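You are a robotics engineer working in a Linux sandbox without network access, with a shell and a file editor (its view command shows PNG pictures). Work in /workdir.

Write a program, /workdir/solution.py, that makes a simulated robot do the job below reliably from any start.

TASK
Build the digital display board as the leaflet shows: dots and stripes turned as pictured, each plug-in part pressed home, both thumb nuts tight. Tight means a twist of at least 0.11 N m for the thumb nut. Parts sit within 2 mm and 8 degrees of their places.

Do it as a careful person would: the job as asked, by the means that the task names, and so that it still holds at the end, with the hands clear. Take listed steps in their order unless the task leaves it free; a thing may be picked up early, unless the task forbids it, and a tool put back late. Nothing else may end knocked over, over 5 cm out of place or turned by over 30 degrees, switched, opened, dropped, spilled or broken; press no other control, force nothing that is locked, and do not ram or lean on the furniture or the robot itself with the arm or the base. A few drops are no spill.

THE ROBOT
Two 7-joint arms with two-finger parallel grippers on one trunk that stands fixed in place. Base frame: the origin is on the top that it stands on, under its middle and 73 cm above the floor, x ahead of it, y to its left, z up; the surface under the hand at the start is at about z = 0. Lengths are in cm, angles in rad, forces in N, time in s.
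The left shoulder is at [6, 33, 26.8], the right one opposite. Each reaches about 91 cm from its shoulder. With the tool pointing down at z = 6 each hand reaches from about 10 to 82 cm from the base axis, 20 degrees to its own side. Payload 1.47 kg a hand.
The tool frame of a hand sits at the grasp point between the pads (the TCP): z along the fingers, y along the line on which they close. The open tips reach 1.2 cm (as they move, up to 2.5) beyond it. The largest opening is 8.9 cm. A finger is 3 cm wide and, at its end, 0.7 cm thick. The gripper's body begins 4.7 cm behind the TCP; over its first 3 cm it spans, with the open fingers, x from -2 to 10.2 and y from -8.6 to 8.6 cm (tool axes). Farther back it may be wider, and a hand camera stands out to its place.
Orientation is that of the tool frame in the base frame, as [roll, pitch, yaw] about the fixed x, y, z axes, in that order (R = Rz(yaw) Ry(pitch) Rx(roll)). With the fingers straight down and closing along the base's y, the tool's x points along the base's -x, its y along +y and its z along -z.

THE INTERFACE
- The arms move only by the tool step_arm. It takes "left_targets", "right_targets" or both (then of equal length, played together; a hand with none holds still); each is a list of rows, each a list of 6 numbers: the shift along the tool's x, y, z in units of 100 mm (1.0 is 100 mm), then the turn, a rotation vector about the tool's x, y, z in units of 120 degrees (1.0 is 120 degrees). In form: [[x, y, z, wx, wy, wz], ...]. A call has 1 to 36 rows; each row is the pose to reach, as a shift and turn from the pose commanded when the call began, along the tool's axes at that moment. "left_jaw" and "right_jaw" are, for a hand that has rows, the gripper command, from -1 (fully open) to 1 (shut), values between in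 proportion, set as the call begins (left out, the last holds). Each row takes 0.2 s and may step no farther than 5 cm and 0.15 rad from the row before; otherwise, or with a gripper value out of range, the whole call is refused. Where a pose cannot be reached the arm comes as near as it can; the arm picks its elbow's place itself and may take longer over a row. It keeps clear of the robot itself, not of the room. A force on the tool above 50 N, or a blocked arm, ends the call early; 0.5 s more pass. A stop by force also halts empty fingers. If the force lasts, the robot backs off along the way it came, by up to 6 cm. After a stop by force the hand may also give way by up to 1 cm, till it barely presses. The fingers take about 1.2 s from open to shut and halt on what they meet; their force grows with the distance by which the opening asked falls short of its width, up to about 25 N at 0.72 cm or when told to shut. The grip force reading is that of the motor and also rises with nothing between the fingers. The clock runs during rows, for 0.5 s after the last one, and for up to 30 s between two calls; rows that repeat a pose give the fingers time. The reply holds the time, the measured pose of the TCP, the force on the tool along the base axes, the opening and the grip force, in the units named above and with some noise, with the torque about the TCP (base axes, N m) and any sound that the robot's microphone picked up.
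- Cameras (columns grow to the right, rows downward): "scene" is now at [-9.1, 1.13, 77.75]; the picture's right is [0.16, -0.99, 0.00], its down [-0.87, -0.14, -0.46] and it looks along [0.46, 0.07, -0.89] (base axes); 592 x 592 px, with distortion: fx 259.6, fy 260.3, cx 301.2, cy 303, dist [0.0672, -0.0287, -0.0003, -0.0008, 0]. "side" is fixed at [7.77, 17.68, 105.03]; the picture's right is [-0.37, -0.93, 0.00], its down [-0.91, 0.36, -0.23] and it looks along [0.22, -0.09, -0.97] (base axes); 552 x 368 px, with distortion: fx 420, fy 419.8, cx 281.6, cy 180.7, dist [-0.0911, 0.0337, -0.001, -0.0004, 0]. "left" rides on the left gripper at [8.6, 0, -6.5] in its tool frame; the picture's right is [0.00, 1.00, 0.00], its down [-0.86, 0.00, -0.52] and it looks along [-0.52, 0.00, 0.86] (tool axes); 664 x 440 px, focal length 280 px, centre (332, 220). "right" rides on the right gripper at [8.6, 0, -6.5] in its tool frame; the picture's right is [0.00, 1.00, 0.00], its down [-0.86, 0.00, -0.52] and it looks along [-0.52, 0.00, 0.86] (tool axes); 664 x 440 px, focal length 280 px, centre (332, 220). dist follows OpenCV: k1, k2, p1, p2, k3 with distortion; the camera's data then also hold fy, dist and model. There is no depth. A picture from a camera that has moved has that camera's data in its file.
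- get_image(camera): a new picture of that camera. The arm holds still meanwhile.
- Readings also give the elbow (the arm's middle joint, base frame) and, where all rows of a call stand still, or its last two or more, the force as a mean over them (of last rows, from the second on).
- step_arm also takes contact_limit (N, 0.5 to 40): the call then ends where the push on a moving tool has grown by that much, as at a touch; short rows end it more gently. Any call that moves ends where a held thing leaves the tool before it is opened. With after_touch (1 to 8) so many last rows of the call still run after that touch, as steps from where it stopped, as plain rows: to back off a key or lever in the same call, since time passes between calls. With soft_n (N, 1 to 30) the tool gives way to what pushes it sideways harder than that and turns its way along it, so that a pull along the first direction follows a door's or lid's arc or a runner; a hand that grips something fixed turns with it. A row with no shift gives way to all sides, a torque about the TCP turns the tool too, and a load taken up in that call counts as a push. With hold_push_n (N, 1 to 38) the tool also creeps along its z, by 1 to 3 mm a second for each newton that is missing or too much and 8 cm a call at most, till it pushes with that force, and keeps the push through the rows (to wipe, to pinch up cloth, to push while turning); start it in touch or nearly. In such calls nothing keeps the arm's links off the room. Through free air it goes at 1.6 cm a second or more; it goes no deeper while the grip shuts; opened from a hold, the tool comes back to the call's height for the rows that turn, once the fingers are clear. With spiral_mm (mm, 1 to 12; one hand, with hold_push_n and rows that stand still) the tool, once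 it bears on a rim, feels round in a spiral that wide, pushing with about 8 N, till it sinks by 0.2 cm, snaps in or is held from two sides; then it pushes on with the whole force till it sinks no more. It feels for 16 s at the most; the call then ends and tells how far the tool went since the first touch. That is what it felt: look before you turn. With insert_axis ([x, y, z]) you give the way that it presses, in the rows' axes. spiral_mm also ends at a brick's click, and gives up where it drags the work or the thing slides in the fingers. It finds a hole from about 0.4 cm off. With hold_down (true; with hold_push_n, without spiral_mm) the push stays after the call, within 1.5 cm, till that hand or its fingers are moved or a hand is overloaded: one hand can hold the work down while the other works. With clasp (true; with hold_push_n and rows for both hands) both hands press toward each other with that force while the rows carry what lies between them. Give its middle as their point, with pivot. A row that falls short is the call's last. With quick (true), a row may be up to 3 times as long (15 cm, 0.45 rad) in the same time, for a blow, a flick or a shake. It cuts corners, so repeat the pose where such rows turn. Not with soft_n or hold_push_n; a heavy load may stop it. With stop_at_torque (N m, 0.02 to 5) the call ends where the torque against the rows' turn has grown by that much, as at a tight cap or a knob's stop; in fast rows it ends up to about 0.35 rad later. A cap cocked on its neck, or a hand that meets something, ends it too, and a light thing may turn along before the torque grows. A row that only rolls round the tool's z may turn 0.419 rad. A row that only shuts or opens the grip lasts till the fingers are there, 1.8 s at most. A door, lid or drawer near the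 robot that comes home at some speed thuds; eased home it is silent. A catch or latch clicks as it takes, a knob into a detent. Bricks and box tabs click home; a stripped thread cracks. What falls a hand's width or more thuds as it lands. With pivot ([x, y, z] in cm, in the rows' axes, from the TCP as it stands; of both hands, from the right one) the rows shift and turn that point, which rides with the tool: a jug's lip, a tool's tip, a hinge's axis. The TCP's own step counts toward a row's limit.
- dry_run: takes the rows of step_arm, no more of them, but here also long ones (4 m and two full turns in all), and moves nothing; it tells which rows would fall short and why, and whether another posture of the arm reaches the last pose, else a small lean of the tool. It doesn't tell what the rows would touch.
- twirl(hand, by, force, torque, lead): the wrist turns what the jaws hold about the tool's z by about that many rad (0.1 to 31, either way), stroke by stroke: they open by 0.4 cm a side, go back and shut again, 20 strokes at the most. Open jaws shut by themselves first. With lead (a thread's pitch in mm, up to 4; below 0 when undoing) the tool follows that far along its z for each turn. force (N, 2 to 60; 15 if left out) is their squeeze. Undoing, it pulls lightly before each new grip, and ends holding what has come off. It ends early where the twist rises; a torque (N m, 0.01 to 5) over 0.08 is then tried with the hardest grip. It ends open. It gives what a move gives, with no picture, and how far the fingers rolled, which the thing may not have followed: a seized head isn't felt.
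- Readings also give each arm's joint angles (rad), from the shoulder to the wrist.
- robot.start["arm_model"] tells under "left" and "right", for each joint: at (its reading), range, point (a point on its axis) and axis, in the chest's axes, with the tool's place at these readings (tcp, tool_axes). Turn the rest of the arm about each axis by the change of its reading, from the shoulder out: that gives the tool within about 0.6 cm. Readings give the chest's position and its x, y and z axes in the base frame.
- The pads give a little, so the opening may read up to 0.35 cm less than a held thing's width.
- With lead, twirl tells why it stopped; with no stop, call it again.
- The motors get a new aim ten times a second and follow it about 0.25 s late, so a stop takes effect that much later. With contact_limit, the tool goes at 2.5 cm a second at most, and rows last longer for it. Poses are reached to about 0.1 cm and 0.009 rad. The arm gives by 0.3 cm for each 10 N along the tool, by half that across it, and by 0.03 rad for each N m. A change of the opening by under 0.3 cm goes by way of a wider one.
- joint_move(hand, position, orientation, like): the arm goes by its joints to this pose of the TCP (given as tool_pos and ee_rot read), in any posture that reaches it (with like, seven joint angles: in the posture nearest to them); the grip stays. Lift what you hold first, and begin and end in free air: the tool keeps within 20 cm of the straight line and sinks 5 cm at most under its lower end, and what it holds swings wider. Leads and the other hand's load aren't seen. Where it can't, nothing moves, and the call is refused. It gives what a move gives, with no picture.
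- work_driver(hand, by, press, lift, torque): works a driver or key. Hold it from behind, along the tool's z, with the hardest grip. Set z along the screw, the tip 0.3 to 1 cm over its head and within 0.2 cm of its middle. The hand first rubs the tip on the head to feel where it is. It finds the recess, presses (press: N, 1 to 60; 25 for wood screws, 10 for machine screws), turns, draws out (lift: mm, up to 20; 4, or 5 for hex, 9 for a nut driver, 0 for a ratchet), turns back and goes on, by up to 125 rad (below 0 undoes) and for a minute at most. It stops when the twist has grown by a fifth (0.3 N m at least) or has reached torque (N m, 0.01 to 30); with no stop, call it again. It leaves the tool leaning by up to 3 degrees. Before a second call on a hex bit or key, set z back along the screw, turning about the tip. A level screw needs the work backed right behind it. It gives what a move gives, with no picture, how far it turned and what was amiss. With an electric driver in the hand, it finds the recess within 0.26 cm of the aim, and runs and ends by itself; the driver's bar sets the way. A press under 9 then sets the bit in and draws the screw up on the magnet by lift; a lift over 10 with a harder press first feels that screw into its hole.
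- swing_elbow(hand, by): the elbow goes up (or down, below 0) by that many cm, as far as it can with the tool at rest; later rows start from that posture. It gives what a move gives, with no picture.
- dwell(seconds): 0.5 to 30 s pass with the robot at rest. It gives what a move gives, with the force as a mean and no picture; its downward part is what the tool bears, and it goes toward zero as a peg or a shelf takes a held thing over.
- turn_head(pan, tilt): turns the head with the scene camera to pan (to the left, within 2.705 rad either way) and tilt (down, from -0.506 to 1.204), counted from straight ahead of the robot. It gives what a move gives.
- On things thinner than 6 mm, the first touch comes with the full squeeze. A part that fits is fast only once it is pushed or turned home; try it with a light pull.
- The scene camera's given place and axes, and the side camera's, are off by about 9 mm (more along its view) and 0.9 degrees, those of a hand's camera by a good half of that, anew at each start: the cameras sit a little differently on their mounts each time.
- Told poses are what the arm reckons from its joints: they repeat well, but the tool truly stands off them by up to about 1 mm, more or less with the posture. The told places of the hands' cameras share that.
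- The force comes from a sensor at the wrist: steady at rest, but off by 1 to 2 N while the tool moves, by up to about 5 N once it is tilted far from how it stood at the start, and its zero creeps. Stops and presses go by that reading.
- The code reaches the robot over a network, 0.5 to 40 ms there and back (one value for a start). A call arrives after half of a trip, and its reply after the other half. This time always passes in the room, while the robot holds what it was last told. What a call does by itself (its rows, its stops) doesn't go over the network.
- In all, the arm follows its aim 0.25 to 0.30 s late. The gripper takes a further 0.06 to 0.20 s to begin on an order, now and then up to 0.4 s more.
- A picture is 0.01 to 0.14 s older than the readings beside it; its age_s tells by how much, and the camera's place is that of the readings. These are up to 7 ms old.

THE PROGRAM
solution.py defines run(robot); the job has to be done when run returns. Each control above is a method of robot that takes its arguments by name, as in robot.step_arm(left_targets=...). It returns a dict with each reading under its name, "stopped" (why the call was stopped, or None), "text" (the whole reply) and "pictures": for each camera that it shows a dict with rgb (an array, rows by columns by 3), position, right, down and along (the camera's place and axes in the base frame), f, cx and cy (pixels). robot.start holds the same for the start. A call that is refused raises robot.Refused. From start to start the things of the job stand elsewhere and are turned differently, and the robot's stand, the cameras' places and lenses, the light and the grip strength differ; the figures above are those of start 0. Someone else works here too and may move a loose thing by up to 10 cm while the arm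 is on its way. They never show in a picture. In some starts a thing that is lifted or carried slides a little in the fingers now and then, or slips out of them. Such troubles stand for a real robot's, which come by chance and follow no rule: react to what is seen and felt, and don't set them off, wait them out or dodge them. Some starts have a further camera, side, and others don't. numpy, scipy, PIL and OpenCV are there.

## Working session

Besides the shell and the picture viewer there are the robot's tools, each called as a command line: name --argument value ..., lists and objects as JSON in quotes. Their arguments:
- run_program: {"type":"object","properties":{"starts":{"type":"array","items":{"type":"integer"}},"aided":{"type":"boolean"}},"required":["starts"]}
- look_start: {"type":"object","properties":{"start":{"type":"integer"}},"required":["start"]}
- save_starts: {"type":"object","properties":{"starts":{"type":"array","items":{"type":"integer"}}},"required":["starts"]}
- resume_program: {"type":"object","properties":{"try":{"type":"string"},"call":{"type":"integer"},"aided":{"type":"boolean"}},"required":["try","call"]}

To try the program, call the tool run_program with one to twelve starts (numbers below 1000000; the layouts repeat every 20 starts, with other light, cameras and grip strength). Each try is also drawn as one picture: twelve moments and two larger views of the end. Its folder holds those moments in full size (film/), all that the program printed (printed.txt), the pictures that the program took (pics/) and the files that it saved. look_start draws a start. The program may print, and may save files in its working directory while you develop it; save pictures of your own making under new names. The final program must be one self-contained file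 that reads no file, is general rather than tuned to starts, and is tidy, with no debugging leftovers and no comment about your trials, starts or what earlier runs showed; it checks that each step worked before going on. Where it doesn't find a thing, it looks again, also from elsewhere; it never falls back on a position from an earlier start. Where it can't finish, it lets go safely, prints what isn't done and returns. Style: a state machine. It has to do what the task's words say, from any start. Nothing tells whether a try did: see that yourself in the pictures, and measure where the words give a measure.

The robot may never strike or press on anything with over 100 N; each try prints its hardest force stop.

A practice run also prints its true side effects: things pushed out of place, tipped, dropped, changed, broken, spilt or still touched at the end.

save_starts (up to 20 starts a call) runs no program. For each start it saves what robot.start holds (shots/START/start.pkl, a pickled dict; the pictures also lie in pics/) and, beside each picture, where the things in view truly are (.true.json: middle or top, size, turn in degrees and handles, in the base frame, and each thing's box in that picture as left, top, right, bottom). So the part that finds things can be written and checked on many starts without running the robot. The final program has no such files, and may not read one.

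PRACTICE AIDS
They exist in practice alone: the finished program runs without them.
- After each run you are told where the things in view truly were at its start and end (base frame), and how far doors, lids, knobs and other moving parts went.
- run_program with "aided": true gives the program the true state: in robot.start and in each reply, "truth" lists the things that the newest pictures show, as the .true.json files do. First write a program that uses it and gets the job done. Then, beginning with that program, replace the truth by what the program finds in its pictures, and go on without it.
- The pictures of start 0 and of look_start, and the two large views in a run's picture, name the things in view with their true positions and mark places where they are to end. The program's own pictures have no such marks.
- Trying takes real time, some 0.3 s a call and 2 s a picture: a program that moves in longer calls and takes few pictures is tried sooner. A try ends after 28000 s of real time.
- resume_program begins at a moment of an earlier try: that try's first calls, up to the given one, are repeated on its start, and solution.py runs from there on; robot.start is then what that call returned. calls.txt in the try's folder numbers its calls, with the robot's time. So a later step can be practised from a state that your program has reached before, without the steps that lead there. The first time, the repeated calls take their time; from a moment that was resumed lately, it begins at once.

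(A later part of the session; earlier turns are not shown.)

```bash
cd /workdir && grep -c "not tight" runs/*/log.txt | grep -v ":0"; grep -n "not tight" runs/*/log.txt | cut -c1-200 | head; sed -n 975,1050p runs/042_start400/log.txt | cut -c1-150
```

```text
runs/029_start73/log.txt:12
runs/029_start73/log.txt:1140:!! right nut: the nut is not tight yet (None)
runs/029_start73/log.txt:1161:!! right nut: the nut is not tight yet (None)
runs/029_start73/log.txt:1182:!! right nut: the nut is not tight yet (None)
runs/029_start73/log.txt:1203:!! right nut: the nut is not tight yet (None)
runs/029_start73/log.txt:1224:!! right nut: the nut is not tight yet (None)
runs/029_start73/log.txt:1245:!! right nut: the nut is not tight yet (None)
runs/029_start73/log.txt:1266:!! right nut: the nut is not tight yet (None)
runs/029_start73/log.txt:1287:!! right nut: the nut is not tight yet (None)
runs/029_start73/log.txt:1308:!! right nut: the nut is not tight yet (None)
runs/029_start73/log.txt:1329:!! right nut: the nut is not tight yet (None)
  . review nut -> nut [ 18.83 -11.13   0.36] up 1.00 yaw -1 m 2.8 s 0.79 l 0 moved [0.01 0.01 0.  ]
[167] call 710 PLAN right nut 
[168] call 710 PICK right nut left cost 1.9 w 1.8 gap 0.45 89/0/0 > 0/0/0 seats=True at [ 18.8 -11.1   0. ]
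   #711 1415 st l23 jaw=0.39 p=[21.1,-11.44,11.01] F=[0.6,-0.5,0.6] w=2.75  
   #712 1418 st l13 jaw=0.39 p=[18.79,-11.13,7.4] F=[0.6,-0.6,0.7] w=2.75  
   #713 1420 st l8 lim=6 p=[18.78,-11.11,4.87] F=[0.6,-0.6,0.6] w=2.75  
   #714 1421 st l3  p=[18.78,-11.12,4.88] F=[0.6,-0.5,0.5] w=2.75  
   #715 pic 151 left e=[-0.05  0.01  0.05] [-2 -1  1]
  . track [ 0.   -0.04  0.  ] m 3.6 s 0.82
   #716 1424 st l9 lim=4 p=[18.86,-11.14,2.64] F=[0.7,-0.6,0.6] w=2.75  
   #717 1425 st l2 jaw=1.0 p=[18.87,-11.14,2.64] F=[0.7,-0.5,0.8] w=1.76  
[169] call 717 LIFT right nut 
   #718 1427 st l6  p=[18.89,-11.16,5.13] F=[0.6,-0.6,0.4] w=1.76  
[170] call 718 SEAT right nut 
   #719 1430 st l16  p=[27.25,-8.48,10.94] F=[1.2,-0.1,0.7] w=0.0 row 10: the held thing left the tool 
!! right nut: the part slipped out of the fingers
[171] call 719 RECOVER right nut 
   #720 1432 dw l0 sec=1.5 p=[27.13,-8.58,11.0] F=[0.6,-0.5,0.7] w=0.0  
   #721 1433 st l2 jaw=0.9 p=[27.13,-8.58,10.99] F=[0.6,-0.4,0.6] w=0.41  
   #722 1434 st l4  p=[27.13,-8.59,12.46] F=[0.5,-0.5,0.5] w=0.41  
[172] call 722 CHOOSE right nut 
[173] call 722 SEARCH right nut 
   #723 1440 st l22 jaw=1.0 p=[28.18,-12.33,12.03] F=[0.4,-1.0,0.7] w=0.0  
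   #724 1443 st l15 jaw=1.0 p=[28.87,-14.62,11.8] F=[0.0,-0.4,0.3] w=0.0  
   #725 pic 152 left e=[-0.01 -0.01 -0.04] [0 3 4]
   #726 1445 st l4  p=[33.39,-6.84,11.89] F=[0.0,-0.4,0.4] w=0.0  
   #727 pic 153 left e=[ 0.01 -0.02  0.05] [-1 -4 -3]
[174] call 727 CHOOSE right nut 
[175] call 727 INSPECT right nut 
   #728 1452 st l23 jaw=-1.0 p=[28.72,-12.22,11.38] F=[0.7,-0.6,0.7] w=8.88  
   #729 1456 st l20 jaw=-1.0 p=[25.14,-16.34,7.29] F=[0.5,-0.6,0.7] w=8.88  
   #730 pic 154 left e=[ 0.04  0.05 -0.01] [ 0  2 -1]
   #731 1458 st l4  p=[16.11,-15.49,7.32] F=[0.4,-0.5,0.4] w=8.88  
   #732 pic 155 left e=[-0.03 -0.03  0.02] [ 0  0 -1]
  . review nut -> nut [ 21.18 -10.37   0.36] up 1.00 yaw 2 m 3.2 s 0.71 l 0 moved [-0.02  0.01 -0.  ]
[176] call 732 PLAN right nut 
[177] call 732 PICK right nut left cost 1.9 w 1.8 gap 0.45 92/0/0 > 0/0/0 seats=True at [ 21.2 -10.4   0. ]
   #733 1460 st l4 jaw=0.39 p=[21.22,-10.4,7.35] F=[0.4,-0.6,0.7] w=2.73  
   #734 1462 st l7 lim=6 p=[21.2,-10.41,4.82] F=[0.4,-0.4,0.4] w=2.73  
   #735 1463 st l3  p=[21.2,-10.41,4.83] F=[0.4,-0.6,0.4] w=2.73  
   #736 pic 156 left e=[ 0.02 -0.04  0.  ] [-2 -1 -1]
  . track [ 0.04 -0.03  0.  ] m 3.6 s 0.76
   #737 1466 st l10 lim=4 p=[21.17,-10.32,2.62] F=[0.5,-0.6,0.7] w=2.73  
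   #738 1467 st l2 jaw=1.0 p=[21.17,-10.33,2.62] F=[0.5,-0.7,0.7] w=1.67  
[178] call 738 LIFT right nut 
   #739 1469 st l7  p=[21.21,-10.37,5.17] F=[0.5,-0.8,0.2] w=1.67  
[179] call 739 SEAT right nut 
   #740 1471 st l16  p=[25.85,-8.82,10.96] F=[1.8,-0.1,0.3] w=0.0 row 8: the held thing left the tool 
!! right nut: the part slipped out of the fingers
[180] call 740 RECOVER right nut 
   #741 1473 dw l0 sec=1.5 p=[25.74,-8.87,10.97] F=[0.6,-0.5,0.5] w=0.0  
   #742 1475 st l2 jaw=0.9 p=[25.74,-8.87,10.96] F=[0.6,-0.7,0.4] w=0.41  
   #743 1476 st l4  p=[25.71,-8.9,12.52] F=[0.6,-0.5,0.4] w=0.41  
[181] call 743 CHOOSE right nut 
[182] call 743 SEARCH right nut 
   #744 1478 jo l0 dq=0.02 p=[38.75,17.75,22.06] F=[0.5,-0.6,0.4] w=0.41  
   #745 1480 jo l0 dq=0.01 p=[29.96,38.94,26.0] F=[0.7,-0.7,0.4] w=0.41  
   #746 1482 jo r0 dq=0.02 p=[32.25,-31.39,20.99] F=[0.4,0.3,1.0] w=1.65  
   #747 1483 jo r0 dq=0.04 p=[29.07,-19.63,16.31] F=[0.5,0.0,1.5] w=1.65  
   #748 1485 jo r0 dq=0.04 p=[19.68,-10.5,11.83] F=[0.8,0.3,1.6] w=1.65  
   #749 1487 st r3 jaw=1.0 p=[19.69,-10.51,11.83] F=[1.1,0.5,1.5] w=0.0  
   #750 pic 157 right e=[-0.03 -0.03 -0.01] [-2  3  0]
   #751 1488 st r4  p=[24.3,-2.68,11.89] F=[0.9,0.1,1.6] w=0.0  
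   #752 pic 158 right e=[0.08 0.01 0.05] [-1 -5  0]
[183] call 752 CHOOSE right nut 
[184] call 752 INSPECT right nut 
   #753 1490 jo r0 dq=0.04 p=[34.4,-16.72,17.28] F=[0.4,0.5,1.2] w=0.0  
   #754 1492 jo r0 dq=0.02 p=[35.27,-31.53,21.93] F=[-0.2,0.0,0.6] w=0.0  
   #755 1494 jo r0 dq=0.01 p=[30.0,-42.08,26.01] F=[0.0,-0.5,0.4] w=0.0  
   #756 1499 st l22 jaw=-1.0 p=[23.36,4.64,14.33] F=[0.5,-0.7,0.3] w=8.88  
   #757 1501 st l9 jaw=-1.0 p=[21.53,-5.19,7.37] F=[0.6,-0.7,0.5] w=8.88  
   #758 pic 159 left e=[ 0.04 -0.02  0.04] [ 1  3 -3]
   #759 1503 st l4  p=[21.99,-14.13,7.26] F=[0.6,-0.6,0.2] w=8.88  
   #760 pic 160 left e=[-0.05  0.02 -0.07] [ 0 -2  5]
  . review nut -> nut [16.26 -9.95  0.36] up 1.00 yaw 21 m 2.7 s 0.72 l 0 moved [0.06 0.04 0.  ]
[185] call 760 PLAN right nut 
```

```bash
cd /workdir && cat src/k_hand.py src/g_arm.py
```

```text
# ----------------------------------------------------------------------------
# What a hand does with a part
# ----------------------------------------------------------------------------

HOVER, GIVE = 2.2, 0.035  # how far above a part the hand checks its aim; how far the arm gives for each newton
FIRST_PUSH, PRYING_FORCE, HEAVIEST_PART = 9.0, 15.0, 0.85


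def viewpoints(arm, point, side, height, lean, slant, width):
    """Two tool poses whose camera sees a point from about that height, `slant` degrees off the vertical."""
    T = looking(point, (height - point[2]) / np.cos(np.radians(slant)), side, lean, CAMERA_TILT - lean - slant)
    T = shifted(T, max(0, -arm.headroom(T, width)) * Z)
    return [shifted(T, way * 4.5 * T[:3, 1]) for way in (1, -1)]


def look_at(arm, point, side=None, close=True, facing=()):
    """Two views of what lies round a point; if that can be done, slanted ones of faces with the headings `facing`, or else from `side`."""
    styles = [(12.5, 0, 14), (14, 12, 0), (17, 25, -20)] if close else [(21, 22, 3), (21, 30, -25)]
    width = FULL_OPENING if close else 0
    trials = [(style, range(0, 360, 30)) for style in styles]
    if side is not None:
        trials.insert(0, (styles[0], [side]))
    if facing:
        trials.insert(0, ((12, -8, 38), [face + off for face in facing for off in range(-40, 41, 20)]))
    for style, sides in trials:
        pairs = [viewpoints(arm, point, side, *style, width) for side in sides]
        try:
            way = arm.travel_to_any([sorted(pair, key=lambda T: np.linalg.norm(T[:3, 3] - arm.aim[:3, 3])) for pair in pairs], width)
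        except NoWay:
            continue
        first = arm.look()
        arm.travel(way[1])
        return [first, arm.look()]
    raise NoWay(f"the {arm.name} camera can't get a view of {point.round(0)}")


def sink(arm, start, depth, force):
    """Go straight down from a pose, slowly where things may meet, till the depth or the force is reached."""
    steps, step = [0.0], 0.08 if force > 6 else 0.06
    while steps[-1] < depth:
        steps.append(min(depth, steps[-1] + (0.25 if 0.9 < steps[-1] < depth - 1 else step)))
    arm.follow([shifted(start, -down * Z) for down in steps[1:]], contact_limit=force, rest=1)


def feel_for_hole(arm, force):
    """With the part on a rim, let the hand feel round in a spiral and push on where it sinks."""
    if not arm.stay(2, hold_push_n=force, spiral_mm=4, insert_axis=(-arm.aim[2, :3]).tolist()):
        arm.glide(shifted(arm.aim, 1.2 * Z), rest=2)
        arm.aim = arm.pose


def lift_off(arm, height, unloaded):
    """Lift the held part a little. If something heavier hangs on to it, go back down and tell False."""
    low = arm.aim
    arm.glide(shifted(low, height * Z), step=0.3, rest=4)
    note("load", round(unloaded - arm.force[2], 2))
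    if unloaded - arm.force[2] < HEAVIEST_PART:
        return True
    sink(arm, arm.aim, height, 4)
    return False


def pry(arm, foot, height, unloaded):
    """Rock a stuck part about its foot, so that a fingertip levers its pins out. Tells whether it then lifts off."""
    low = arm.aim
    for axis in low[:3, :2].T:
        for T in nudged(low, foot, [np.r_[0, 0, 0, np.radians(degrees) * axis] for degrees in (25, -25)]):
            if np.isfinite(awkwardness(T[:3, :3]) + arm.strain(arm.joints, through([low, T]))[0]):
                arm.follow(through([low, T], 0.3, 0.06), rest=2, contact_limit=PRYING_FORCE)
                arm.follow(through([arm.aim, low], 0.3, 0.06), rest=2)
        if lift_off(arm, height, unloaded):
            return True
    return False


def let_go(arm, gap=TIGHT_GAP, rise=2.5):
    """Ease off, open the fingers a little and draw them back."""
    if np.linalg.norm(arm.pose[:3, 3] - arm.aim[:3, 3]) > 0.1:
        arm.follow([arm.pose])
    arm.held = None
    arm.stay(2, width=arm.opening + 2 * gap)
    arm.glide(shifted(arm.aim, 1.2 * way_out(arm.aim)), shifted(arm.aim, rise * way_out(arm.aim)), step=0.7, rest=1)


def empty_hand(arm, spots):
    """Set down whatever is between the fingers, at one of the spots if the arm gets there. Tells where."""
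    arm.held_width = arm.opening
    with suppress(NoWay):
        arm.travel_to_any([[pose(spot + height * Z, downward(side)) for height in (11, 3)] for spot in spots for side in range(0, 360, 90)])
    sink(arm, arm.aim, arm.headroom(arm.pose) + TALLEST + 1, 2)
    let_go(arm, 1.2)
    return arm.pose[:3, 3]


def show_foot(arm, hold, with_sides):
    """Hold a part out with its foot toward the other hand. Gives two views of it from end on, then those of its sides."""
    toward, viewer = np.copysign(90, arm.chain.shoulder[1]), arm.other
    arm.travel_to_any([[pose([x, 0, 19], rot(X, -toward) @ rot(Z, spin)) @ hold] for x in (30, 36) for spin in range(0, 360, 45)])
    foot = (arm.pose @ inv(hold))[:3, 3]

    def eye(distance, aside, above, roll):
        T = looking(foot, distance, toward + aside, 99 - above, 22)
        return nudged(T, foot, np.r_[0, 0, 0, np.radians(roll) * unit(foot - apply(T, CAMERA_PLACE))])[0]

    for near in (7, 9, 11):
        ways = [[eye(distance, aside, 13, roll) for distance, aside in ((near + 5, 0), (near, -5), (near, 5))] for roll in (0, 45, -45)]
        with suppress(NoWay):
            way = viewer.travel_to_any(ways, FULL_OPENING)
            break
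    else:
        raise NoWay("the other hand can't get a view of the pins")
    views = []
    for T in way[1:]:
        viewer.travel(T)
        views.append(viewer.look())
    for aside, above in ((30, 18), (0, 40), (-30, 18)) * with_sides:
        with suppress(NoWay):
            viewer.travel_to_any([[eye(near + 1.5, aside, above, roll)] for roll in (0, 45, -45)])
            views.append(viewer.look())
    viewer.travel(way[0])
    return views


def pin_tips(view, kind, T):
    """From end on the pins are bright spots on a plain foot: by how many degrees and how far they are off the pose T, and how plain they are."""
    step, turns = 0.02, np.arange(-90, 90, 3)
    grid = step * np.stack(np.meshgrid(*[np.arange(-70, 71)] * 2, [0]), -1)[:, :, 0]

    def plane(z):
        pixels = view.project(apply(T, grid + z * Z)).astype(np.float32)
        return cv2.GaussianBlur(cv2.remap(np.log(view.rgb.astype(np.float32) + 15), pixels, None, cv2.INTER_CUBIC), (0, 0), 1.5)

    def brush(radius):
        return cv2.getStructuringElement(cv2.MORPH_ELLIPSE, (2 * round(radius / step) + 1,) * 2)

    def tips(turn):
        return [rot(Z, turn) @ (pin.corners.mean(0) * [1, 1, 0]) for pin in kind.pins]

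    spots = cv2.morphologyEx(plane(0).mean(2), cv2.MORPH_TOPHAT, np.ones((11, 11), np.uint8))
    spots = np.maximum(cv2.GaussianBlur(spots, (0, 0), 1.2) - cv2.GaussianBlur(spots, (0, 0), 4), 0)
    foot, inside = cv2.morphologyEx(plane(PIN), cv2.MORPH_OPEN, brush(0.12)), brush(kind.half[0] - 0.12)
    mean, square = (cv2.filter2D(foot ** power, -1, inside / inside.sum()) for power in (1, 2))
    mottle = cv2.erode(np.sqrt(np.maximum(square - mean ** 2, 0).sum(2)), brush(0.06))
    fits = np.array([np.prod([cv2.warpAffine(spots, np.c_[np.eye(2), -tip[:2] / step], spots.shape) for tip in tips(turn)], 0) for turn in turns])
    fits = fits ** (1 / len(kind.pins)) * np.exp(-mottle / 0.2 - np.sum(grid ** 2, 2))
    k, i, j = np.unravel_index(fits.argmax(), fits.shape)
    weights = [spots ** 3 * np.exp(-np.sum((grid - grid[i, j] - tip) ** 2, 2) / 0.01) + 1e-12 for tip in tips(turns[k])]
    first, *_, last = (np.tensordot(weight, grid, 2) / weight.sum() for weight in weights)
    return heading(last - first), grid[i, j], fits[k, i, j]


def stripe_shows(views, kind, T, arm):
    """How much speaks for a capacitor's stripe being on the side where the pose T has it."""
    line = np.array([[-kind.half[0], y, z] for y in (-0.06, 0.06) for z in np.linspace(PIN + 0.15, PIN + 0.8 * kind.size[2], 8)])
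    line, base = apply(T, line), apply(T, [[0, y, PIN] for y in (-0.3, -0.2, 0.2, 0.3)])
    fingers, total = Shape(finger_solids(arm.opening)), 0.0
    for view in views:
        pale = np.log(view.smooth.min(2).ravel() + 15.0)
        paler = pale[view.offsets(view.project(line))] - np.median(pale[view.offsets(view.project(base))])
        facing = np.maximum(0, unit(view.eye[:3, 3] - line) @ -T[:3, 0] - 0.2)
        hidden = fingers.hides(apply(inv(arm.pose), line), apply(inv(arm.pose), view.eye[:3, 3]), 0.08)
        total += np.sum(facing * ~hidden * np.clip(paler - 0.5, -0.5, 0.5))
    return total


def turn_in_hand(views, kind, T, arm):
    """By how many degrees a round part that the arm holds is turned from the pose T; None if its pins don't show."""
    turns, shifts, plain = zip(*[pin_tips(view, kind, T) for view in views[:2]])
    note("pins", np.round(turns, 1), np.round(shifts, 2).tolist(), np.round(plain, 2))
    apart = wrap(turns[1] - turns[0], 180)
    if max(plain) < 0.09 or (abs(apart) > 10 and max(plain) < 1.5 * min(plain)):
        return None
    turn = turns[np.argmax(plain)] if abs(apart) > 10 else turns[0] + apart / 2
    if kind.striped:
        here, opposite = (stripe_shows(views, kind, T @ pose(shifts[np.argmax(plain)], rot(Z, turn + side)), arm) for side in (0, 180))
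        note("stripe", round(here, 1), round(opposite, 1))
        turn += 180 * (opposite > here + 0.5)
    return turn

# ----------------------------------------------------------------------------
# Moving the arms
# ----------------------------------------------------------------------------

TALLEST, CRUISE_HEIGHT = 4.9, 8.5
ROOM_MARGIN, HAND_MARGIN, ARM_MARGIN = 1.2, 0.5, 2.0
JOINT_STRETCH = 0.7  # over a longer stretch the robot may choose a posture of its own
LEAST_AGILITY = 0.115  # nearer to a singular posture the arm may lurch
OPEN_AIR = np.array([36, 0, 20])
CAMERA_PLACE, CAMERA_TILT = np.array([8.6, 0, -6.4]), 31.2


class Trouble(Exception):
    """A step did not work; the state machine decides how to go on."""


class NoWay(Trouble):
    """An arm can't get to where it should be."""


class Slipped(Trouble):
    """A part has left the fingers."""

    def __init__(self, arm):
        super().__init__("the part slipped out of the fingers")
        self.place = arm.pose[:3, 3]


def between(a, b, shift_step, turn_step, long_way=False):
    """Poses from a (left out) to b, evenly spaced. The turn about the vertical may go the long way round."""
    turn = b[:3, :3] @ a[:3, :3].T
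    spin = np.arctan2(turn[1, 0] - turn[0, 1], turn[0, 0] + turn[1, 1])
    tip = rotvec(rot(Z, -np.degrees(spin)) @ turn)
    if long_way:
        spin -= np.copysign(2 * np.pi, spin)
    shift = b[:3, 3] - a[:3, 3]
    n = int(max(np.linalg.norm(shift) / shift_step, np.hypot(spin, np.linalg.norm(tip)) / turn_step)) + 1
    return [pose(a[:3, 3] + t * shift, rot(Z, np.degrees(t * spin)) @ twist(np.r_[0, 0, 0, t * tip])[:3, :3] @ a[:3, :3])
            for t in np.arange(1, n + 1) / n]


def through(poses, shift_step=3.5, turn_step=0.135):
    return [T for a, b in zip(poses, poses[1:]) for T in between(a, b, shift_step, turn_step)]


def hand_gap(room, poses):
    """The least gap between the room and the hand at any of the poses."""
    poses = np.reshape(poses, (-1, 4, 4))
    return (room.distance(HAND_BALLS[:, :3] @ poses[:, :3, :3].transpose(0, 2, 1) + poses[:, None, :3, 3]) - HAND_BALLS[:, 3]).min()


def lowest(T, balls=HAND_BALLS):
    return (apply(T, balls[:, :3])[:, 2] - balls[:, 3]).min()


def outward(T):
    """A level step away from an arm's column that the fingertips at T are near; farther off it shrinks to nothing."""
    apart = min(apply(T, fingertip(1) * Z) * [1, 1, 0] - POSTS[1:], key=np.linalg.norm)
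    return unit(apart) * np.clip((13.5 - np.linalg.norm(apart)) / 2.5, 0, 1)


def way_up(room, T, height=CRUISE_HEIGHT):
    """Poses from T to one where the whole hand is above that height; near a post they also lead away from it."""
    rise = max(0.0, height - lowest(T))
    apart = min(T[:3, 3] * [1, 1, 0] - POSTS, key=np.linalg.norm)
    if np.linalg.norm(apart) > 22 or rise == 0:
        return [T, shifted(T, rise * Z)]
    enough, ways = min(2 * HAND_MARGIN, hand_gap(room, T) - 0.1), []
    for first, away in product(np.minimum(rise, [2.5, np.clip(2.7 - lowest(T), 0.3, 2.5)]), (0, 3, 6, 9)):
        clear = shifted(T, first * (Z + outward(T)))
        way = [T, clear, shifted(clear, (rise - first) * Z + away * unit(apart))]
        ways.append((min(hand_gap(room, through(way, 1.0)) - enough, (hand_gap(room, way[2]) - 3) / 10), way))
        if ways[-1][0] > 0:
            break
    return max(ways, key=lambda pair: pair[0])[1]


def looking(point, distance, side, lean, off=0.0):
    """The tool pose whose camera sees the point from that distance, `off` degrees from its axis away from the fingers."""
    R = downward(side, lean)
    ray = R @ rot(Y, off - CAMERA_TILT) @ Z
    return pose(np.asarray(point) - distance * ray - R @ CAMERA_PLACE, R)


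class Arm:
    def __init__(self, rig, name):
        self.rig, self.name = rig, name
        self.chain = Chain(rig.reading["arm_model"][name], np.array(rig.reading["chest position"]))
        self.camera = Camera(rig.reading["pictures"][name], self.pose)
        self.aim = self.pose
        self.held, self.held_width = None, 0.0
        self.parked, self.out, self.unreached = None, True, []

    def _read(self, key):
        return np.array(self.rig.reading[f"{self.name}_{key}"], float)

    pose = property(lambda self: pose(self._read("tool_pos"), Rotation.from_euler("xyz", self._read("ee_rot")).as_matrix()))
    joints = property(lambda self: self._read("joint angles"))
    opening = property(lambda self: float(self._read("opening")))
    force = property(lambda self: self._read("ft_force"))
    torque = property(lambda self: self._read("ft_torque"))
    other = property(lambda self: self.rig.arms["right" if self.name == "left" else "left"])

    def look(self):
        """A view from the hand's camera. The arm rests in free air then, so later moves count from where it truly stands."""
        self.aim = self.pose
        picture = self.rig.robot.get_image(camera=self.name)["pictures"][self.name]
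        return View(picture, self.camera, self.pose, self.opening, self.balls_in_sight(), self.held)

    def holds(self, width):
        return width - min(0.35, 0.6 * width) < self.opening < width + 0.15

    def _check_grip(self):
        if self.held and not self.holds(self.held_width):
            raise Slipped(self)

    def balls_in_sight(self):
        """Spheres (x, y, z, radius) round what the camera may see of the arms."""
        centres, radii = self.spheres(self.joints)
        others, _ = self.other.spheres(self.other.joints)
        return np.vstack([np.c_[centres[0], radii][:-len(HAND_BALLS) - 4], np.c_[others[0], radii + 1.5]])

    # -- plain moves

    def follow(self, poses, width=None, rest=0, **options):
        """Go through the poses, one to a row. Tells why the robot stopped, if it did."""
        poses, self.out = list(poses) + [poses[-1]] * rest, True
        if width is not None:
            options[f"{self.name}_jaw"] = float(np.clip(1 - 2 * width / FULL_OPENING, -1, 1))
        while poses:
            rows = []
            for T in poses[:36]:
                step = inv(self.aim) @ T
                turn = rotvec(step[:3, :3])
                if rows and np.linalg.norm(turn) > 2.9:
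                    break
                rows.append([float(v) for v in np.r_[step[:3, 3] / 10, turn / np.radians(120)]])
            reply = self.rig.call("step_arm", **{f"{self.name}_targets": rows}, **options)
            stopped = reply["stopped"] or ("it fell short" if "out of reach" in reply["text"] else None)
            if stopped and "line" in stopped:
                line = through([self.aim, self.aim, *poses[:len(rows)]], 0.02)
                self.aim = min(line, key=lambda T: np.linalg.norm(T[:3, 3] - self._read("tool_pos")))
            else:
                self.aim = self.pose if stopped else poses[len(rows) - 1]
            poses = poses[len(rows):]
            self._check_grip()
            if stopped:
                return stopped
        return None

    def glide(self, *poses, step=3.5, **options):
        return self.follow(through([self.aim, *poses], step), **options)

    def stay(self, rows=1, **options):
        return self.follow([self.aim] * rows, **options)

    # -- moves that keep clear of the room

    def spheres(self, q):
        centres, radii = self.chain.spheres(q)
        tools = self.chain.tool_at(q)
        hand = np.einsum("nab,kb->nka", tools[:, :3, :3], HAND_BALLS[:, :3]) + tools[:, None, :3, 3]
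        return np.concatenate([centres, hand], 1), np.r_[radii, HAND_BALLS[:, 3]]

    def clearance(self, q):
        """The least gap, at each posture, to the room, the arm's own upper part and the other arm as it will stand by then."""
        centres, radii = self.spheres(q)
        gaps = self.rig.room.distance(centres) - radii
        links = slice(2, -len(HAND_BALLS))
        gap = np.minimum(gaps[:, links].min(1), gaps[:, links.stop:].min(1) + ROOM_MARGIN - HAND_MARGIN)
        gap = np.minimum(gap, self.rig.relief.under_balls(centres[:, links], radii[links]).min(1) + 0.5)
        wrist = links.stop - 3
        own = np.linalg.norm(centres[:, wrist:, None] - centres[:, None, :5], axis=-1) - radii[wrist:, None] - radii[:5]
        gap = np.minimum(gap, own.min((1, 2)) - 0.8)
        other = self.other
        leaving = other is self.rig.busy and other.parked is not None and not other.held
        others, other_radii = other.spheres(other.parked if leaving else other.joints)
        apart = cdist(centres.reshape(-1, 3), others[0]).reshape(len(centres), len(radii), -1) - radii[:, None] - other_radii - ARM_MARGIN
        apart[:, links.stop:, links.stop:] += ARM_MARGIN
        return np.minimum(gap, apart.min((1, 2)))

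    def headroom(self, T, width=None):
        """How far the hand at T, with what it holds, is above anything that may stand on the table."""
        tips = [*finger_ends(self.opening), *finger_ends(self.opening if width is None else width)]
        if self.held:
            tips += list(apply(self.held[1], self.held[0].shape.corners))
        return min(apply(T, tips)[:, 2].min(), lowest(T, HAND_BALLS[:-HAND_TIPS])) - TALLEST

    def track(self, q, poses):
        """The postures (n x rows x 7) that the arm takes along the poses from the postures q, and which get through."""
        q = np.atleast_2d(q)
        path, good = [], np.ones(len(q), bool)
        for T in poses:
            after, reached = self.chain.solve(np.tile(T, (len(q), 1, 1)), q, rounds=8)
            good &= reached & (self.chain.slack(after) > 0.02) & (np.abs(after - q).max(1) < 0.8)
            path.append(after)
            q = after
            if not good.any():
                break
        return np.stack(path, 1), good

    def strain(self, q, poses):
        """How awkward it is to go through the poses from each of the postures q; infinite where it can't be done."""
        path, good = self.track(q, poses)
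        if not good.any():
            return np.full(len(good), np.inf)
        gap, agility, slack = (measure(path.reshape(-1, 7)).reshape(len(path), -1).min(1)
                               for measure in (self.clearance, self.chain.agility, self.chain.slack))
        cost = (np.abs(path[:, -1, 2]) + 0.8 * np.abs(path[:, -1, 4]) + np.maximum(0, 5 - gap)
                + 8 * np.maximum(0, 0.2 - slack) + 25 * np.maximum(0, 0.22 - agility) + (path[:, -1, 5] < 0))
        return np.where(good & (gap > ROOM_MARGIN) & (agility > LEAST_AGILITY + 0.025), cost, np.inf)

    def best_postures(self, poses):
        """Postures above the first pose from which all the poses are reached, the easiest first, and their strain."""
        way = way_up(self.rig.room, poses[0])
        q = self.chain.postures(poses[0]) if hand_gap(self.rig.room, poses) > HAND_MARGIN else np.zeros((0, 7))
        if len(q):
            path, good = self.track(q, through(way))
            q = path[good, -1]
        if not len(q):
            return q, np.zeros(0)
        cost = self.strain(q, way[-1:] + through([*way[::-1], *poses[1:]]))
        order = [i for i in np.argsort(cost) if np.isfinite(cost[i])]
        return q[order], cost[order]

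    def reach_cost(self, *poses):
        for T, other in product(self.unreached, poses):
            apart = difference(T, other)
            if np.linalg.norm(apart[:2]) < 2 and abs(apart[2]) < 10 and np.linalg.norm(apart[3:]) < 0.3:
                return np.inf
        cost = self.best_postures(poses)[1]
        return cost[0] if len(cost) else np.inf

    def _safe(self, path):
        """Whether a path of postures keeps off the room and singular postures, or at least comes no closer than it starts."""
        path = np.vstack([self.joints, path])
        agility = self.chain.agility(path)
        if agility.min() < min(LEAST_AGILITY, agility[0] - 0.005):
            return False
        gap = self.clearance(path)
        return gap.min() > min(ROOM_MARGIN, gap[0] - 0.15)

    def _go(self, poses, **options):
        stopped = self.follow(poses, **options)
        if stopped or np.linalg.norm(self.pose[:3, 3] - poses[-1][:3, 3]) > 0.6:
            self.unreached.append(poses[-1])
            raise Trouble(f"the {self.name} arm did not get through: {stopped or 'it fell short'}")

    def rise(self):
        """Take the hand up above everything; on a slant where the elbow would else come near a wall."""
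        way = way_up(self.rig.room, self.pose)
        if way[-1][2, 3] < self.pose[2, 3] + 0.3:
            return
        clear = shifted(self.pose, max(0.0, -self.headroom(self.pose)) * Z)
        slants = [[self.pose, clear, shifted(way[-1], rot(Z, turn) @ (far * X))] for far in (4, 8, 14) for turn in range(0, 360, 45)]
        for route in map(through, [way, *slants]):
            path, good = self.track(self.joints, route)
            if good[0] and self._safe(path[0]):
                return self._go(route)
        self._go(through(way, 0.5), contact_limit=10)

    def _route(self, target, then, width, limit):
        """Poses to the target that leave the arm with a strain under the limit; over the top unless the straight way is free."""
        up, down = way_up(self.rig.room, self.pose), way_up(self.rig.room, target)[::-1]
        routes = [through(up) + between(up[-1], down[0], 3.5, 0.135, way) + through(down) for way in (False, True)]
        if min(self.headroom(T, width) for T in through([self.pose, self.pose, target], 1.5, 0.1)) > -0.15:
            routes.insert(0, through([self.pose, target]))
        onward = [target] + through([target, *then, *way_up(self.rig.room, [target, *then][-1])[1:]])
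        for route in routes:
            path, good = self.track(self.joints, route)
            if good[0] and self._safe(path[0]) and self.strain(path[:, -1], onward)[0] < limit:
                return route
        return None

    def _take_up(self, postures, T):
        """Swing to one of the postures at T, or to one that leads there from the open."""
        way = through([T, shifted(T, 12 * unit(OPEN_AIR - T[:3, 3]))])
        paths, good = self.track(postures, way)
        return any(map(self._swing, [*postures, *[path[-1] for path in paths[good] if self._safe(path)]]))

    def travel(self, target, then=(), width=None):
        """Go to the target, in a posture from which the poses `then` can be reached."""
        postures, costs = self.best_postures([target, *then])
        route = self._route(target, then, width, costs[0] + 1.2 if len(costs) else np.inf)
        if not route and len(postures):
            self.rise()
            down = way_up(self.rig.room, target)[::-1]
            route = through([self.pose, *down]) if self._take_up(postures[:4], down[0]) else self._route(target, then, width, np.inf)
        if not route:
            self.unreached += [target, *then]
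            raise NoWay(f"the {self.name} arm finds no free way to {target[:3, 3].round(1)}")
        self._go(route, width=width, rest=1)

    def approach(self, target, then=(), width=None):
        """Go to a pose among the things on the table; the last stretch is slow and ends at a touch."""
        way = way_up(self.rig.room, target, lowest(target) - self.headroom(target, width))[::-1]
        self.travel(way[0], [*way[1:], *then], width)
        if way[0][2, 3] > target[2, 3] + 0.02:
            self._go(through(way, 0.5), contact_limit=6, rest=1)

    def travel_to_any(self, ways, width=None):
        """Go to the first pose of the handiest of the ways, each a list of poses, and give that way."""
        turns = [np.linalg.norm(rotvec((inv(self.aim) @ way[0])[:3, :3])) for way in ways]
        costs = np.array([self.reach_cost(*way) for way in ways]) + turns
        for i in np.argsort(costs)[:min(4, np.isfinite(costs).sum())]:
            try:
                self.travel(ways[i][0], ways[i][1:], width)
                return ways[i]
            except NoWay:
                pass
        raise NoWay(f"the {self.name} arm reaches none of the places that it should go to")

    def park(self, places):
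        """Get out of the other arm's way, in the same posture each time."""
        self.rise()
        if self.parked is None or not self._swing(self.parked):
            self.travel_to_any([[T] for T in places])
            self.parked = self.joints
        self.out = False

    def _airy(self, postures):
        """Whether the way by the joints through the postures keeps its distance and stays above the things on the table."""
        path = np.vstack([np.linspace(a, b, 2 + int(np.abs(b - a).max() / 0.08)) for a, b in zip([self.joints, *postures], postures)])
        centres, radii = self.spheres(path)
        return self._safe(path) and (centres[:, :, 2] - radii).min() > CRUISE_HEIGHT - 2.5

    def _swing(self, goal):
        """Change to a posture by the joints, straight or by way of postures with the hand in the open."""
        middle = (self.joints + goal) / 2
        raised = middle - [0, 0.3, 0, 0.1, 0, 0, 0]
        ahead = np.r_[self.chain.postures(pose(self.chain.shoulder + [30, -0.15 * self.chain.shoulder[1], -3], downward(0)))[0, :6], middle[6]]
        detours = np.linspace(self.joints, ahead, 40) + RANDOM.normal(0, 0.3, (40, 7))
        ways = [[goal], [raised, goal], [ahead, goal]]
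        for base, roll in product((middle, ahead), sorted((0, 2.7, -2.7), key=lambda roll: abs(roll - middle[4]))):
            wrists = [(wrist[4] * near + roll * (1 - near), np.copysign(0.8, wrist[5])) for wrist, near in ((self.joints, 1), (self.joints, 0), (goal, 0), (goal, 1))]
            ways.append([np.r_[base[0], -0.65, base[2], 2.3, wrist, middle[6]] for wrist in wrists] + [goal])
        ways += [[q, *rest] for q in detours for rest in ([goal], [ahead, goal]) if self.chain.slack(q) > 0.1]
        refusals = 0
        for way in ways:
            stops = np.vstack([np.linspace(a, b, 2 + int(np.abs(b - a)[:6].max() / JOINT_STRETCH))[1:] for a, b in zip([self.joints, *way], way)])
            if refusals < 3 and self._airy(stops):
                try:
                    for q in stops:
                        self._joint_move(q)
                    return True
                except self.rig.robot.Refused:
                    refusals += 1
        return False

    def _joint_move(self, q):
        T, self.out = self.chain.tool_at(q)[0], True
        reply = self.rig.call("joint_move", hand=self.name, position=T[:3, 3].tolist(), like=q.tolist(),
                              orientation=Rotation.from_matrix(T[:3, :3]).as_euler("xyz").tolist())
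        self.aim = self.pose if reply["stopped"] else T
        self._check_grip()
        if reply["stopped"] or np.abs(self.joints - q).max() > JOINT_STRETCH:
            raise Trouble(f"the {self.name} arm did not take its posture: {reply['stopped']}")


class Rig:
    """The robot with its latest readings, and the room as far as it is known."""

    def __init__(self, robot):
        self.robot, self.reading = robot, robot.start
        self.room = self.relief = self.busy = None
        self.snaps = 0
        self.arms = {name: Arm(self, name) for name in ("left", "right")}

    def call(self, control, **arguments):
        self.reading = getattr(self.robot, control)(**arguments)
        self.snaps += bool(re.search(r"heard:.*snap", self.reading["text"]))
        return self.reading
```

```bash
cd /workdir && sed -n 1085,1142p runs/029_start73/log.txt | cut -c1-200; echo; for f in runs/04[02]_start*/log.txt runs/038_start*/log.txt; do awk '/SEAT (left|right) nut/{s=1} s&&/ \. push/{printf "%s ",$3; s=0}' $f; done; echo
```

```text
[180] call 797 CHOOSE right nut 
[181] call 797 SEARCH right nut 
   #798 1509 st r4 jaw=1.0 p=[36.94,-18.42,11.82] F=[-0.7,-0.6,-0.6] w=0.0  
   #799 pic 167 right e=[ 0.05  0.   -0.02] [1 1 4]
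   #800 1510 st r4  p=[29.04,-22.85,11.84] F=[-0.4,-0.5,-0.7] w=0.0  
   #801 pic 168 right e=[-0.06  0.07 -0.  ] [ 1 -1 -4]
[182] call 801 CHOOSE right nut 
[183] call 801 INSPECT right nut 
   #802 1514 jo r0 dq=0.00 p=[30.39,-27.59,12.01] F=[-0.7,-0.7,-1.0] w=0.0  
   #803 1516 jo r0 dq=0.03 p=[30.0,-32.22,10.99] F=[-0.3,-0.5,-0.6] w=0.0  
   #804 1519 st r4 jaw=-1.0 p=[30.0,-32.2,7.32] F=[-0.5,-0.4,-0.6] w=8.88  
   #805 pic 169 right e=[0.   0.01 0.02] [0 0 0]
   #806 1520 st r4  p=[39.09,-32.39,7.27] F=[-0.7,-0.6,-0.5] w=8.88  
   #807 pic 170 right e=[ 0.09 -0.01 -0.03] [1 0 0]
  . review nut -> nut [ 34.6  -26.73   0.36] up 1.00 yaw -5 m 4.4 s 0.60 l 0 moved [-0.   -0.01  0.  ]
[184] call 807 PLAN right nut 
[185] call 807 PICK right nut right cost 2.5 w 1.8 gap 0.45 85/15/0 > -120/15/0 seats=True at [ 34.6 -26.7   0.7]
   #808 1522 st r4 jaw=0.39 p=[34.56,-26.15,7.72] F=[0.0,-0.2,-0.9] w=2.68  
   #809 1524 st r7 lim=6 p=[34.54,-26.14,5.06] F=[-0.4,-0.4,-0.7] w=2.68  
   #810 1526 st r3  p=[34.55,-26.14,5.08] F=[-0.4,-0.5,-0.6] w=2.68  
   #811 pic 171 right e=[-0.1   0.02  0.02] [-2 -1 -2]
  . track [-0.01 -0.01  0.  ] m 2.9 s 0.73
   #812 1528 st r10 lim=4 p=[34.67,-26.16,2.86] F=[-0.4,-0.3,-0.6] w=2.68  
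   #813 1530 st r2 jaw=1.0 p=[34.69,-26.17,2.87] F=[-0.5,-0.5,-0.5] w=1.64  
   #814 1532 st r7  p=[34.67,-26.2,5.34] F=[-0.5,-0.8,-1.0] w=1.64  
[186] call 814 SEAT right nut 
   #815 1533 st r2  p=[34.67,-26.23,10.97] F=[-0.2,-1.2,-1.3] w=1.64  
   #816 1538 jo r0 dq=0.07 p=[36.05,-21.19,10.97] F=[-0.4,-0.2,-0.8] w=1.64  
   #817 1539 st r3  p=[36.02,-21.2,8.03] F=[-0.4,-0.5,-0.7] w=1.64  
   #818 pic 172 right e=[-0.01 -0.03  0.01] [-1 -1  0]
   #819 1541 st r6  p=[36.05,-21.1,7.77] F=[-0.2,-0.7,-0.6] w=1.64  
   #820 1546 st r22 lim=4 p=[36.03,-21.15,6.45] F=[-0.3,-0.7,-1.0] w=1.64  
  . push -0.32 False
   #821 1547 st r2 jaw=0.53 p=[36.03,-21.15,6.44] F=[-0.3,-0.4,-0.6] w=2.08  
   #822 1549 st r5  p=[36.08,-21.1,9.01] F=[-0.6,-0.5,-0.6] w=2.08  
[187] call 822 VERIFY right nut 
   #823 pic 173 right e=[0.06 0.07 0.03] [-1 -1  2]
  . shows [-0.02 -0.1   0.  ] m 0.0 s 0.84
[188] call 823 CHOOSE right nut 
[189] call 823 TIGHTEN right nut 
   #824 1554 st r23 jaw=0.37 p=[36.28,-20.69,8.74] F=[-0.4,-0.4,-0.8] w=2.8  
   #825 pic 174 right e=[-0.04 -0.03 -0.  ] [ 1  0 -3]
   #826 1557 st r9 lim=5 p=[36.28,-20.61,6.54] F=[-0.3,-0.3,-0.8] w=2.8  
   #827 1618 tw r0 by=31 lea=0.7 tor=0.16 p=[36.23,-20.68,6.5] F=[-0.5,-0.2,-0.6] w=2.76  fingers rolled: 18.85 | strokes: 7
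   #828 1619 st r2 lim=5 p=[36.25,-20.56,6.34] F=[-0.6,-0.2,-0.7] w=2.76  
   #829 1678 tw r0 by=31 lea=0.7 tor=0.16 p=[36.28,-20.6,6.15] F=[-0.5,-0.4,-0.6] w=2.68  fingers rolled: 15.708 | strokes: 6
   #830 1679 st r2 lim=5 p=[36.27,-20.59,6.15] F=[-0.7,-0.3,-0.7] w=2.68  
   #831 1750 tw r0 by=31 lea=0.7 tor=0.16 p=[36.27,-20.58,6.08] F=[-0.8,-0.3,-0.7] w=2.76  fingers rolled: 18.85 | strokes: 7
   #832 1750 st r2 lim=5 p=[36.25,-20.6,6.14] F=[-0.7,-0.1,-0.6] w=2.76  
   #833 1810 tw r0 by=31 lea=0.7 tor=0.16 p=[36.36,-20.65,6.06] F=[-0.7,-0.2,-0.6] w=2.76  fingers rolled: 15.708 | strokes: 6
   #834 1811 st r2 lim=5 p=[36.22,-20.61,6.15] F=[-0.6,0.0,-0.6] w=2.76  
   #835 1871 tw r0 by=31 lea=0.7 tor=0.16 p=[36.24,-20.66,6.06] F=[-0.3,-0.2,-0.8] w=2.68  fingers rolled: 15.708 | strokes: 6
   #836 1872 st r6  p=[36.27,-20.61,9.06] F=[-0.8,-0.1,-0.7] w=2.68  
   #837 pic 175 right e=[0.03 0.05 0.  ] [-1 -1  0]
  . shows [-0.02 -0.02  0.  ] m 0.0 s 0.81
!! right nut: the nut is not tight yet (None)
[190] call 837 RECOVER right nut 
   #838 1873 st r1  p=[36.24,-20.65,10.99] F=[-0.9,-0.1,-0.7] w=2.68  

0.02 0.05 -0.19 0.07 0.02 0.05 -0.01 0.06 0.03 0.05 0.03 0.08 0.06 -0.0 0.06 0.04 0.07 0.07 0.04 0.06 0.04 0.05 0.08 0.08 0.07 0.06 0.08 0.06 0.03 0.05 0.01 0.06 0.06 0.05 0.04 0.07 0.07 0.06 0.05 -0.03 0.07 0.08 0.01 0.06 
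```

```bash
cd /workdir && grep -n '!!' runs/042_start409/log.txt | cut -c1-150; n=$(grep -n 'red cap: the part slipped' runs/042_start409/log.txt | head -1 | cut -d: -f1); sed -n "$((n-22)),$((n+32))p" runs/042_start409/log.txt | cut -c1-170
```

```text
151:!! digit 3: the right arm finds no free way to [20.  20.1  7.5]
467:!! brown capacitor: the pins point the wrong way for this grip
726:!! buzzer: the pins point the wrong way for this grip
938:!! red cap: the part slipped out of the fingers
956:!! red cap: no red cap is in sight
1000:!! red cap: no red cap is in sight
1043:!! red cap: no red cap is in sight
1087:!! red cap: no red cap is in sight
1130:!! red cap: no red cap is in sight
1134:!! Not done: red cap, yellow cap, left spacer, right spacer, pane, left nut, right nut
   #678 1195 jo r0 dq=0.03 p=[32.74,-25.23,21.74] F=[0.1,0.0,0.9] w=0.81  
   #679 1198 jo r0 dq=0.01 p=[26.05,-42.02,26.05] F=[0.2,0.0,1.0] w=0.81  
   #680 1202 st l17 jaw=-1.0 p=[39.47,-14.11,6.03] F=[-0.9,-0.3,-0.5] w=8.89  
   #681 pic 132 left e=[-0.    0.05 -0.07] [ 2  1 -1]
   #682 1204 st l4  p=[35.02,-21.98,6.08] F=[-0.8,-0.4,-0.8] w=8.89  
   #683 pic 133 left e=[ 0.05 -0.02 -0.02] [ 2  1 -1]
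  . review red cap -> red cap [ 42.1  -20.86   0.46] up 1.00 yaw 10 m 3.8 s 0.95 l 0 moved [ 0.04 -0.    0.  ]
[151] call 683 PLAN red cap 
[152] call 683 PICK red cap left cost 2.4 w 1.3 gap 0.45 175/0/0 > 90/0/0 seats=True at [ 42.1 -20.9   0. ]
   #684 1206 st l2  p=[35.02,-22.0,11.05] F=[-1.1,-0.4,-1.1] w=8.89  
   #685 1210 jo l0 dq=0.04 p=[42.5,-20.9,10.94] F=[-0.8,-0.6,-0.9] w=8.89  
   #686 1212 st l4 jaw=0.51 p=[42.48,-20.89,7.36] F=[-0.8,-0.4,-0.5] w=2.16  
   #687 1214 st l6 lim=6 p=[42.48,-20.91,4.89] F=[-1.2,-0.2,-0.6] w=2.16  
   #688 1215 st l3  p=[42.48,-20.92,4.92] F=[-0.9,-0.4,-0.5] w=2.16  
   #689 pic 134 left e=[-0.02 -0.02 -0.  ] [ 2  2 -3]
  . track [0.02 0.01 0.  ] m 4.1 s 0.86
   #690 1218 st l10 lim=4 p=[42.56,-20.89,2.71] F=[-0.5,-0.1,-0.9] w=2.21  
   #691 1220 st l2 jaw=1.0 p=[42.56,-20.89,2.71] F=[-0.8,-0.3,-0.9] w=1.27  
[153] call 691 LIFT red cap 
   #692 1222 st l7  p=[42.55,-20.88,5.25] F=[-1.1,-0.2,-1.2] w=1.27  
[154] call 692 SEAT red cap 
   #693 1227 st l23  p=[31.52,-14.07,10.96] F=[-0.9,-0.6,-0.6] w=0.0  
!! red cap: the part slipped out of the fingers
[155] call 693 RECOVER red cap 
   #694 1229 dw l0 sec=1.5 p=[31.5,-14.1,10.95] F=[-0.7,-0.1,-0.8] w=0.0  
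   #695 1230 st l2 jaw=0.9 p=[31.49,-14.13,10.95] F=[-0.8,-0.2,-0.9] w=0.36 row 2: the held thing left the tool 
   #696 1231 st l4  p=[31.47,-14.11,12.46] F=[-0.9,-0.3,-0.7] w=0.31  
[156] call 696 CHOOSE red cap 
[157] call 696 SEARCH red cap 
   #697 1234 jo l0 dq=0.04 p=[39.47,3.82,20.28] F=[-0.8,-0.3,-0.6] w=0.39  
   #698 1235 jo l0 dq=0.02 p=[38.09,21.6,25.37] F=[-1.0,-0.4,-0.5] w=0.29  
   #699 1236 jo l0 dq=0.01 p=[29.92,35.2,25.88] F=[-0.9,-0.3,-0.8] w=0.29  
   #700 1239 jo r0 dq=0.04 p=[31.31,-28.9,19.9] F=[0.2,-0.1,0.6] w=0.81  
   #701 1241 jo r0 dq=0.03 p=[25.38,-15.71,11.9] F=[0.0,0.1,0.7] w=0.81  
   #702 1242 st r3 jaw=1.0 p=[25.38,-15.73,11.9] F=[0.1,-0.2,0.7] w=0.0  
   #703 pic 135 right e=[-0.01 -0.    0.06] [ 0 -2  2]
   #704 1244 st r4  p=[29.94,-7.94,11.79] F=[0.0,-0.2,0.7] w=0.0  
   #705 pic 136 right e=[ 0.05 -0.   -0.05] [-2 -1 -1]
[158] call 705 CHOOSE red cap 
[159] call 705 SEARCH red cap 
!! red cap: no red cap is in sight
[160] call 705 RECOVER red cap 
   #706 1247 dw r0 sec=1.5 p=[29.91,-7.95,11.8] F=[0.1,0.0,0.7] w=0.0  
[161] call 706 CHOOSE red cap 
[162] call 706 SEARCH red cap 
[163] call 706 SURVEY red cap 
   #707 1248 st r5 jaw=1.0 p=[36.95,-7.01,12.49] F=[0.0,-0.2,0.4] w=0.0  
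   #708 pic 137 right e=[ 0.02  0.   -0.07] [ 2  7 -2]
   #709 1250 st r6 jaw=1.0 p=[36.93,-22.02,12.57] F=[0.3,0.0,0.5] w=0.0  
   #710 pic 138 right e=[-0.   -0.01  0.01] [ 3 -2  0]
   #711 1252 st r6 jaw=1.0 p=[36.93,-37.04,12.57] F=[0.3,0.0,0.6] w=0.0  
   #712 pic 139 right e=[-0.   -0.03  0.01] [-4 -1  0]
   #713 1255 jo r0 dq=0.01 p=[24.77,-47.47,11.18] F=[0.2,-0.1,0.8] w=0.0  
   #714 1259 jo r0 dq=0.01 p=[17.48,-46.38,12.56] F=[0.1,-0.1,1.0] w=0.0  
   #715 1260 st r3 jaw=1.0 p=[17.48,-46.37,12.56] F=[0.0,-0.2,0.8] w=0.0  
```

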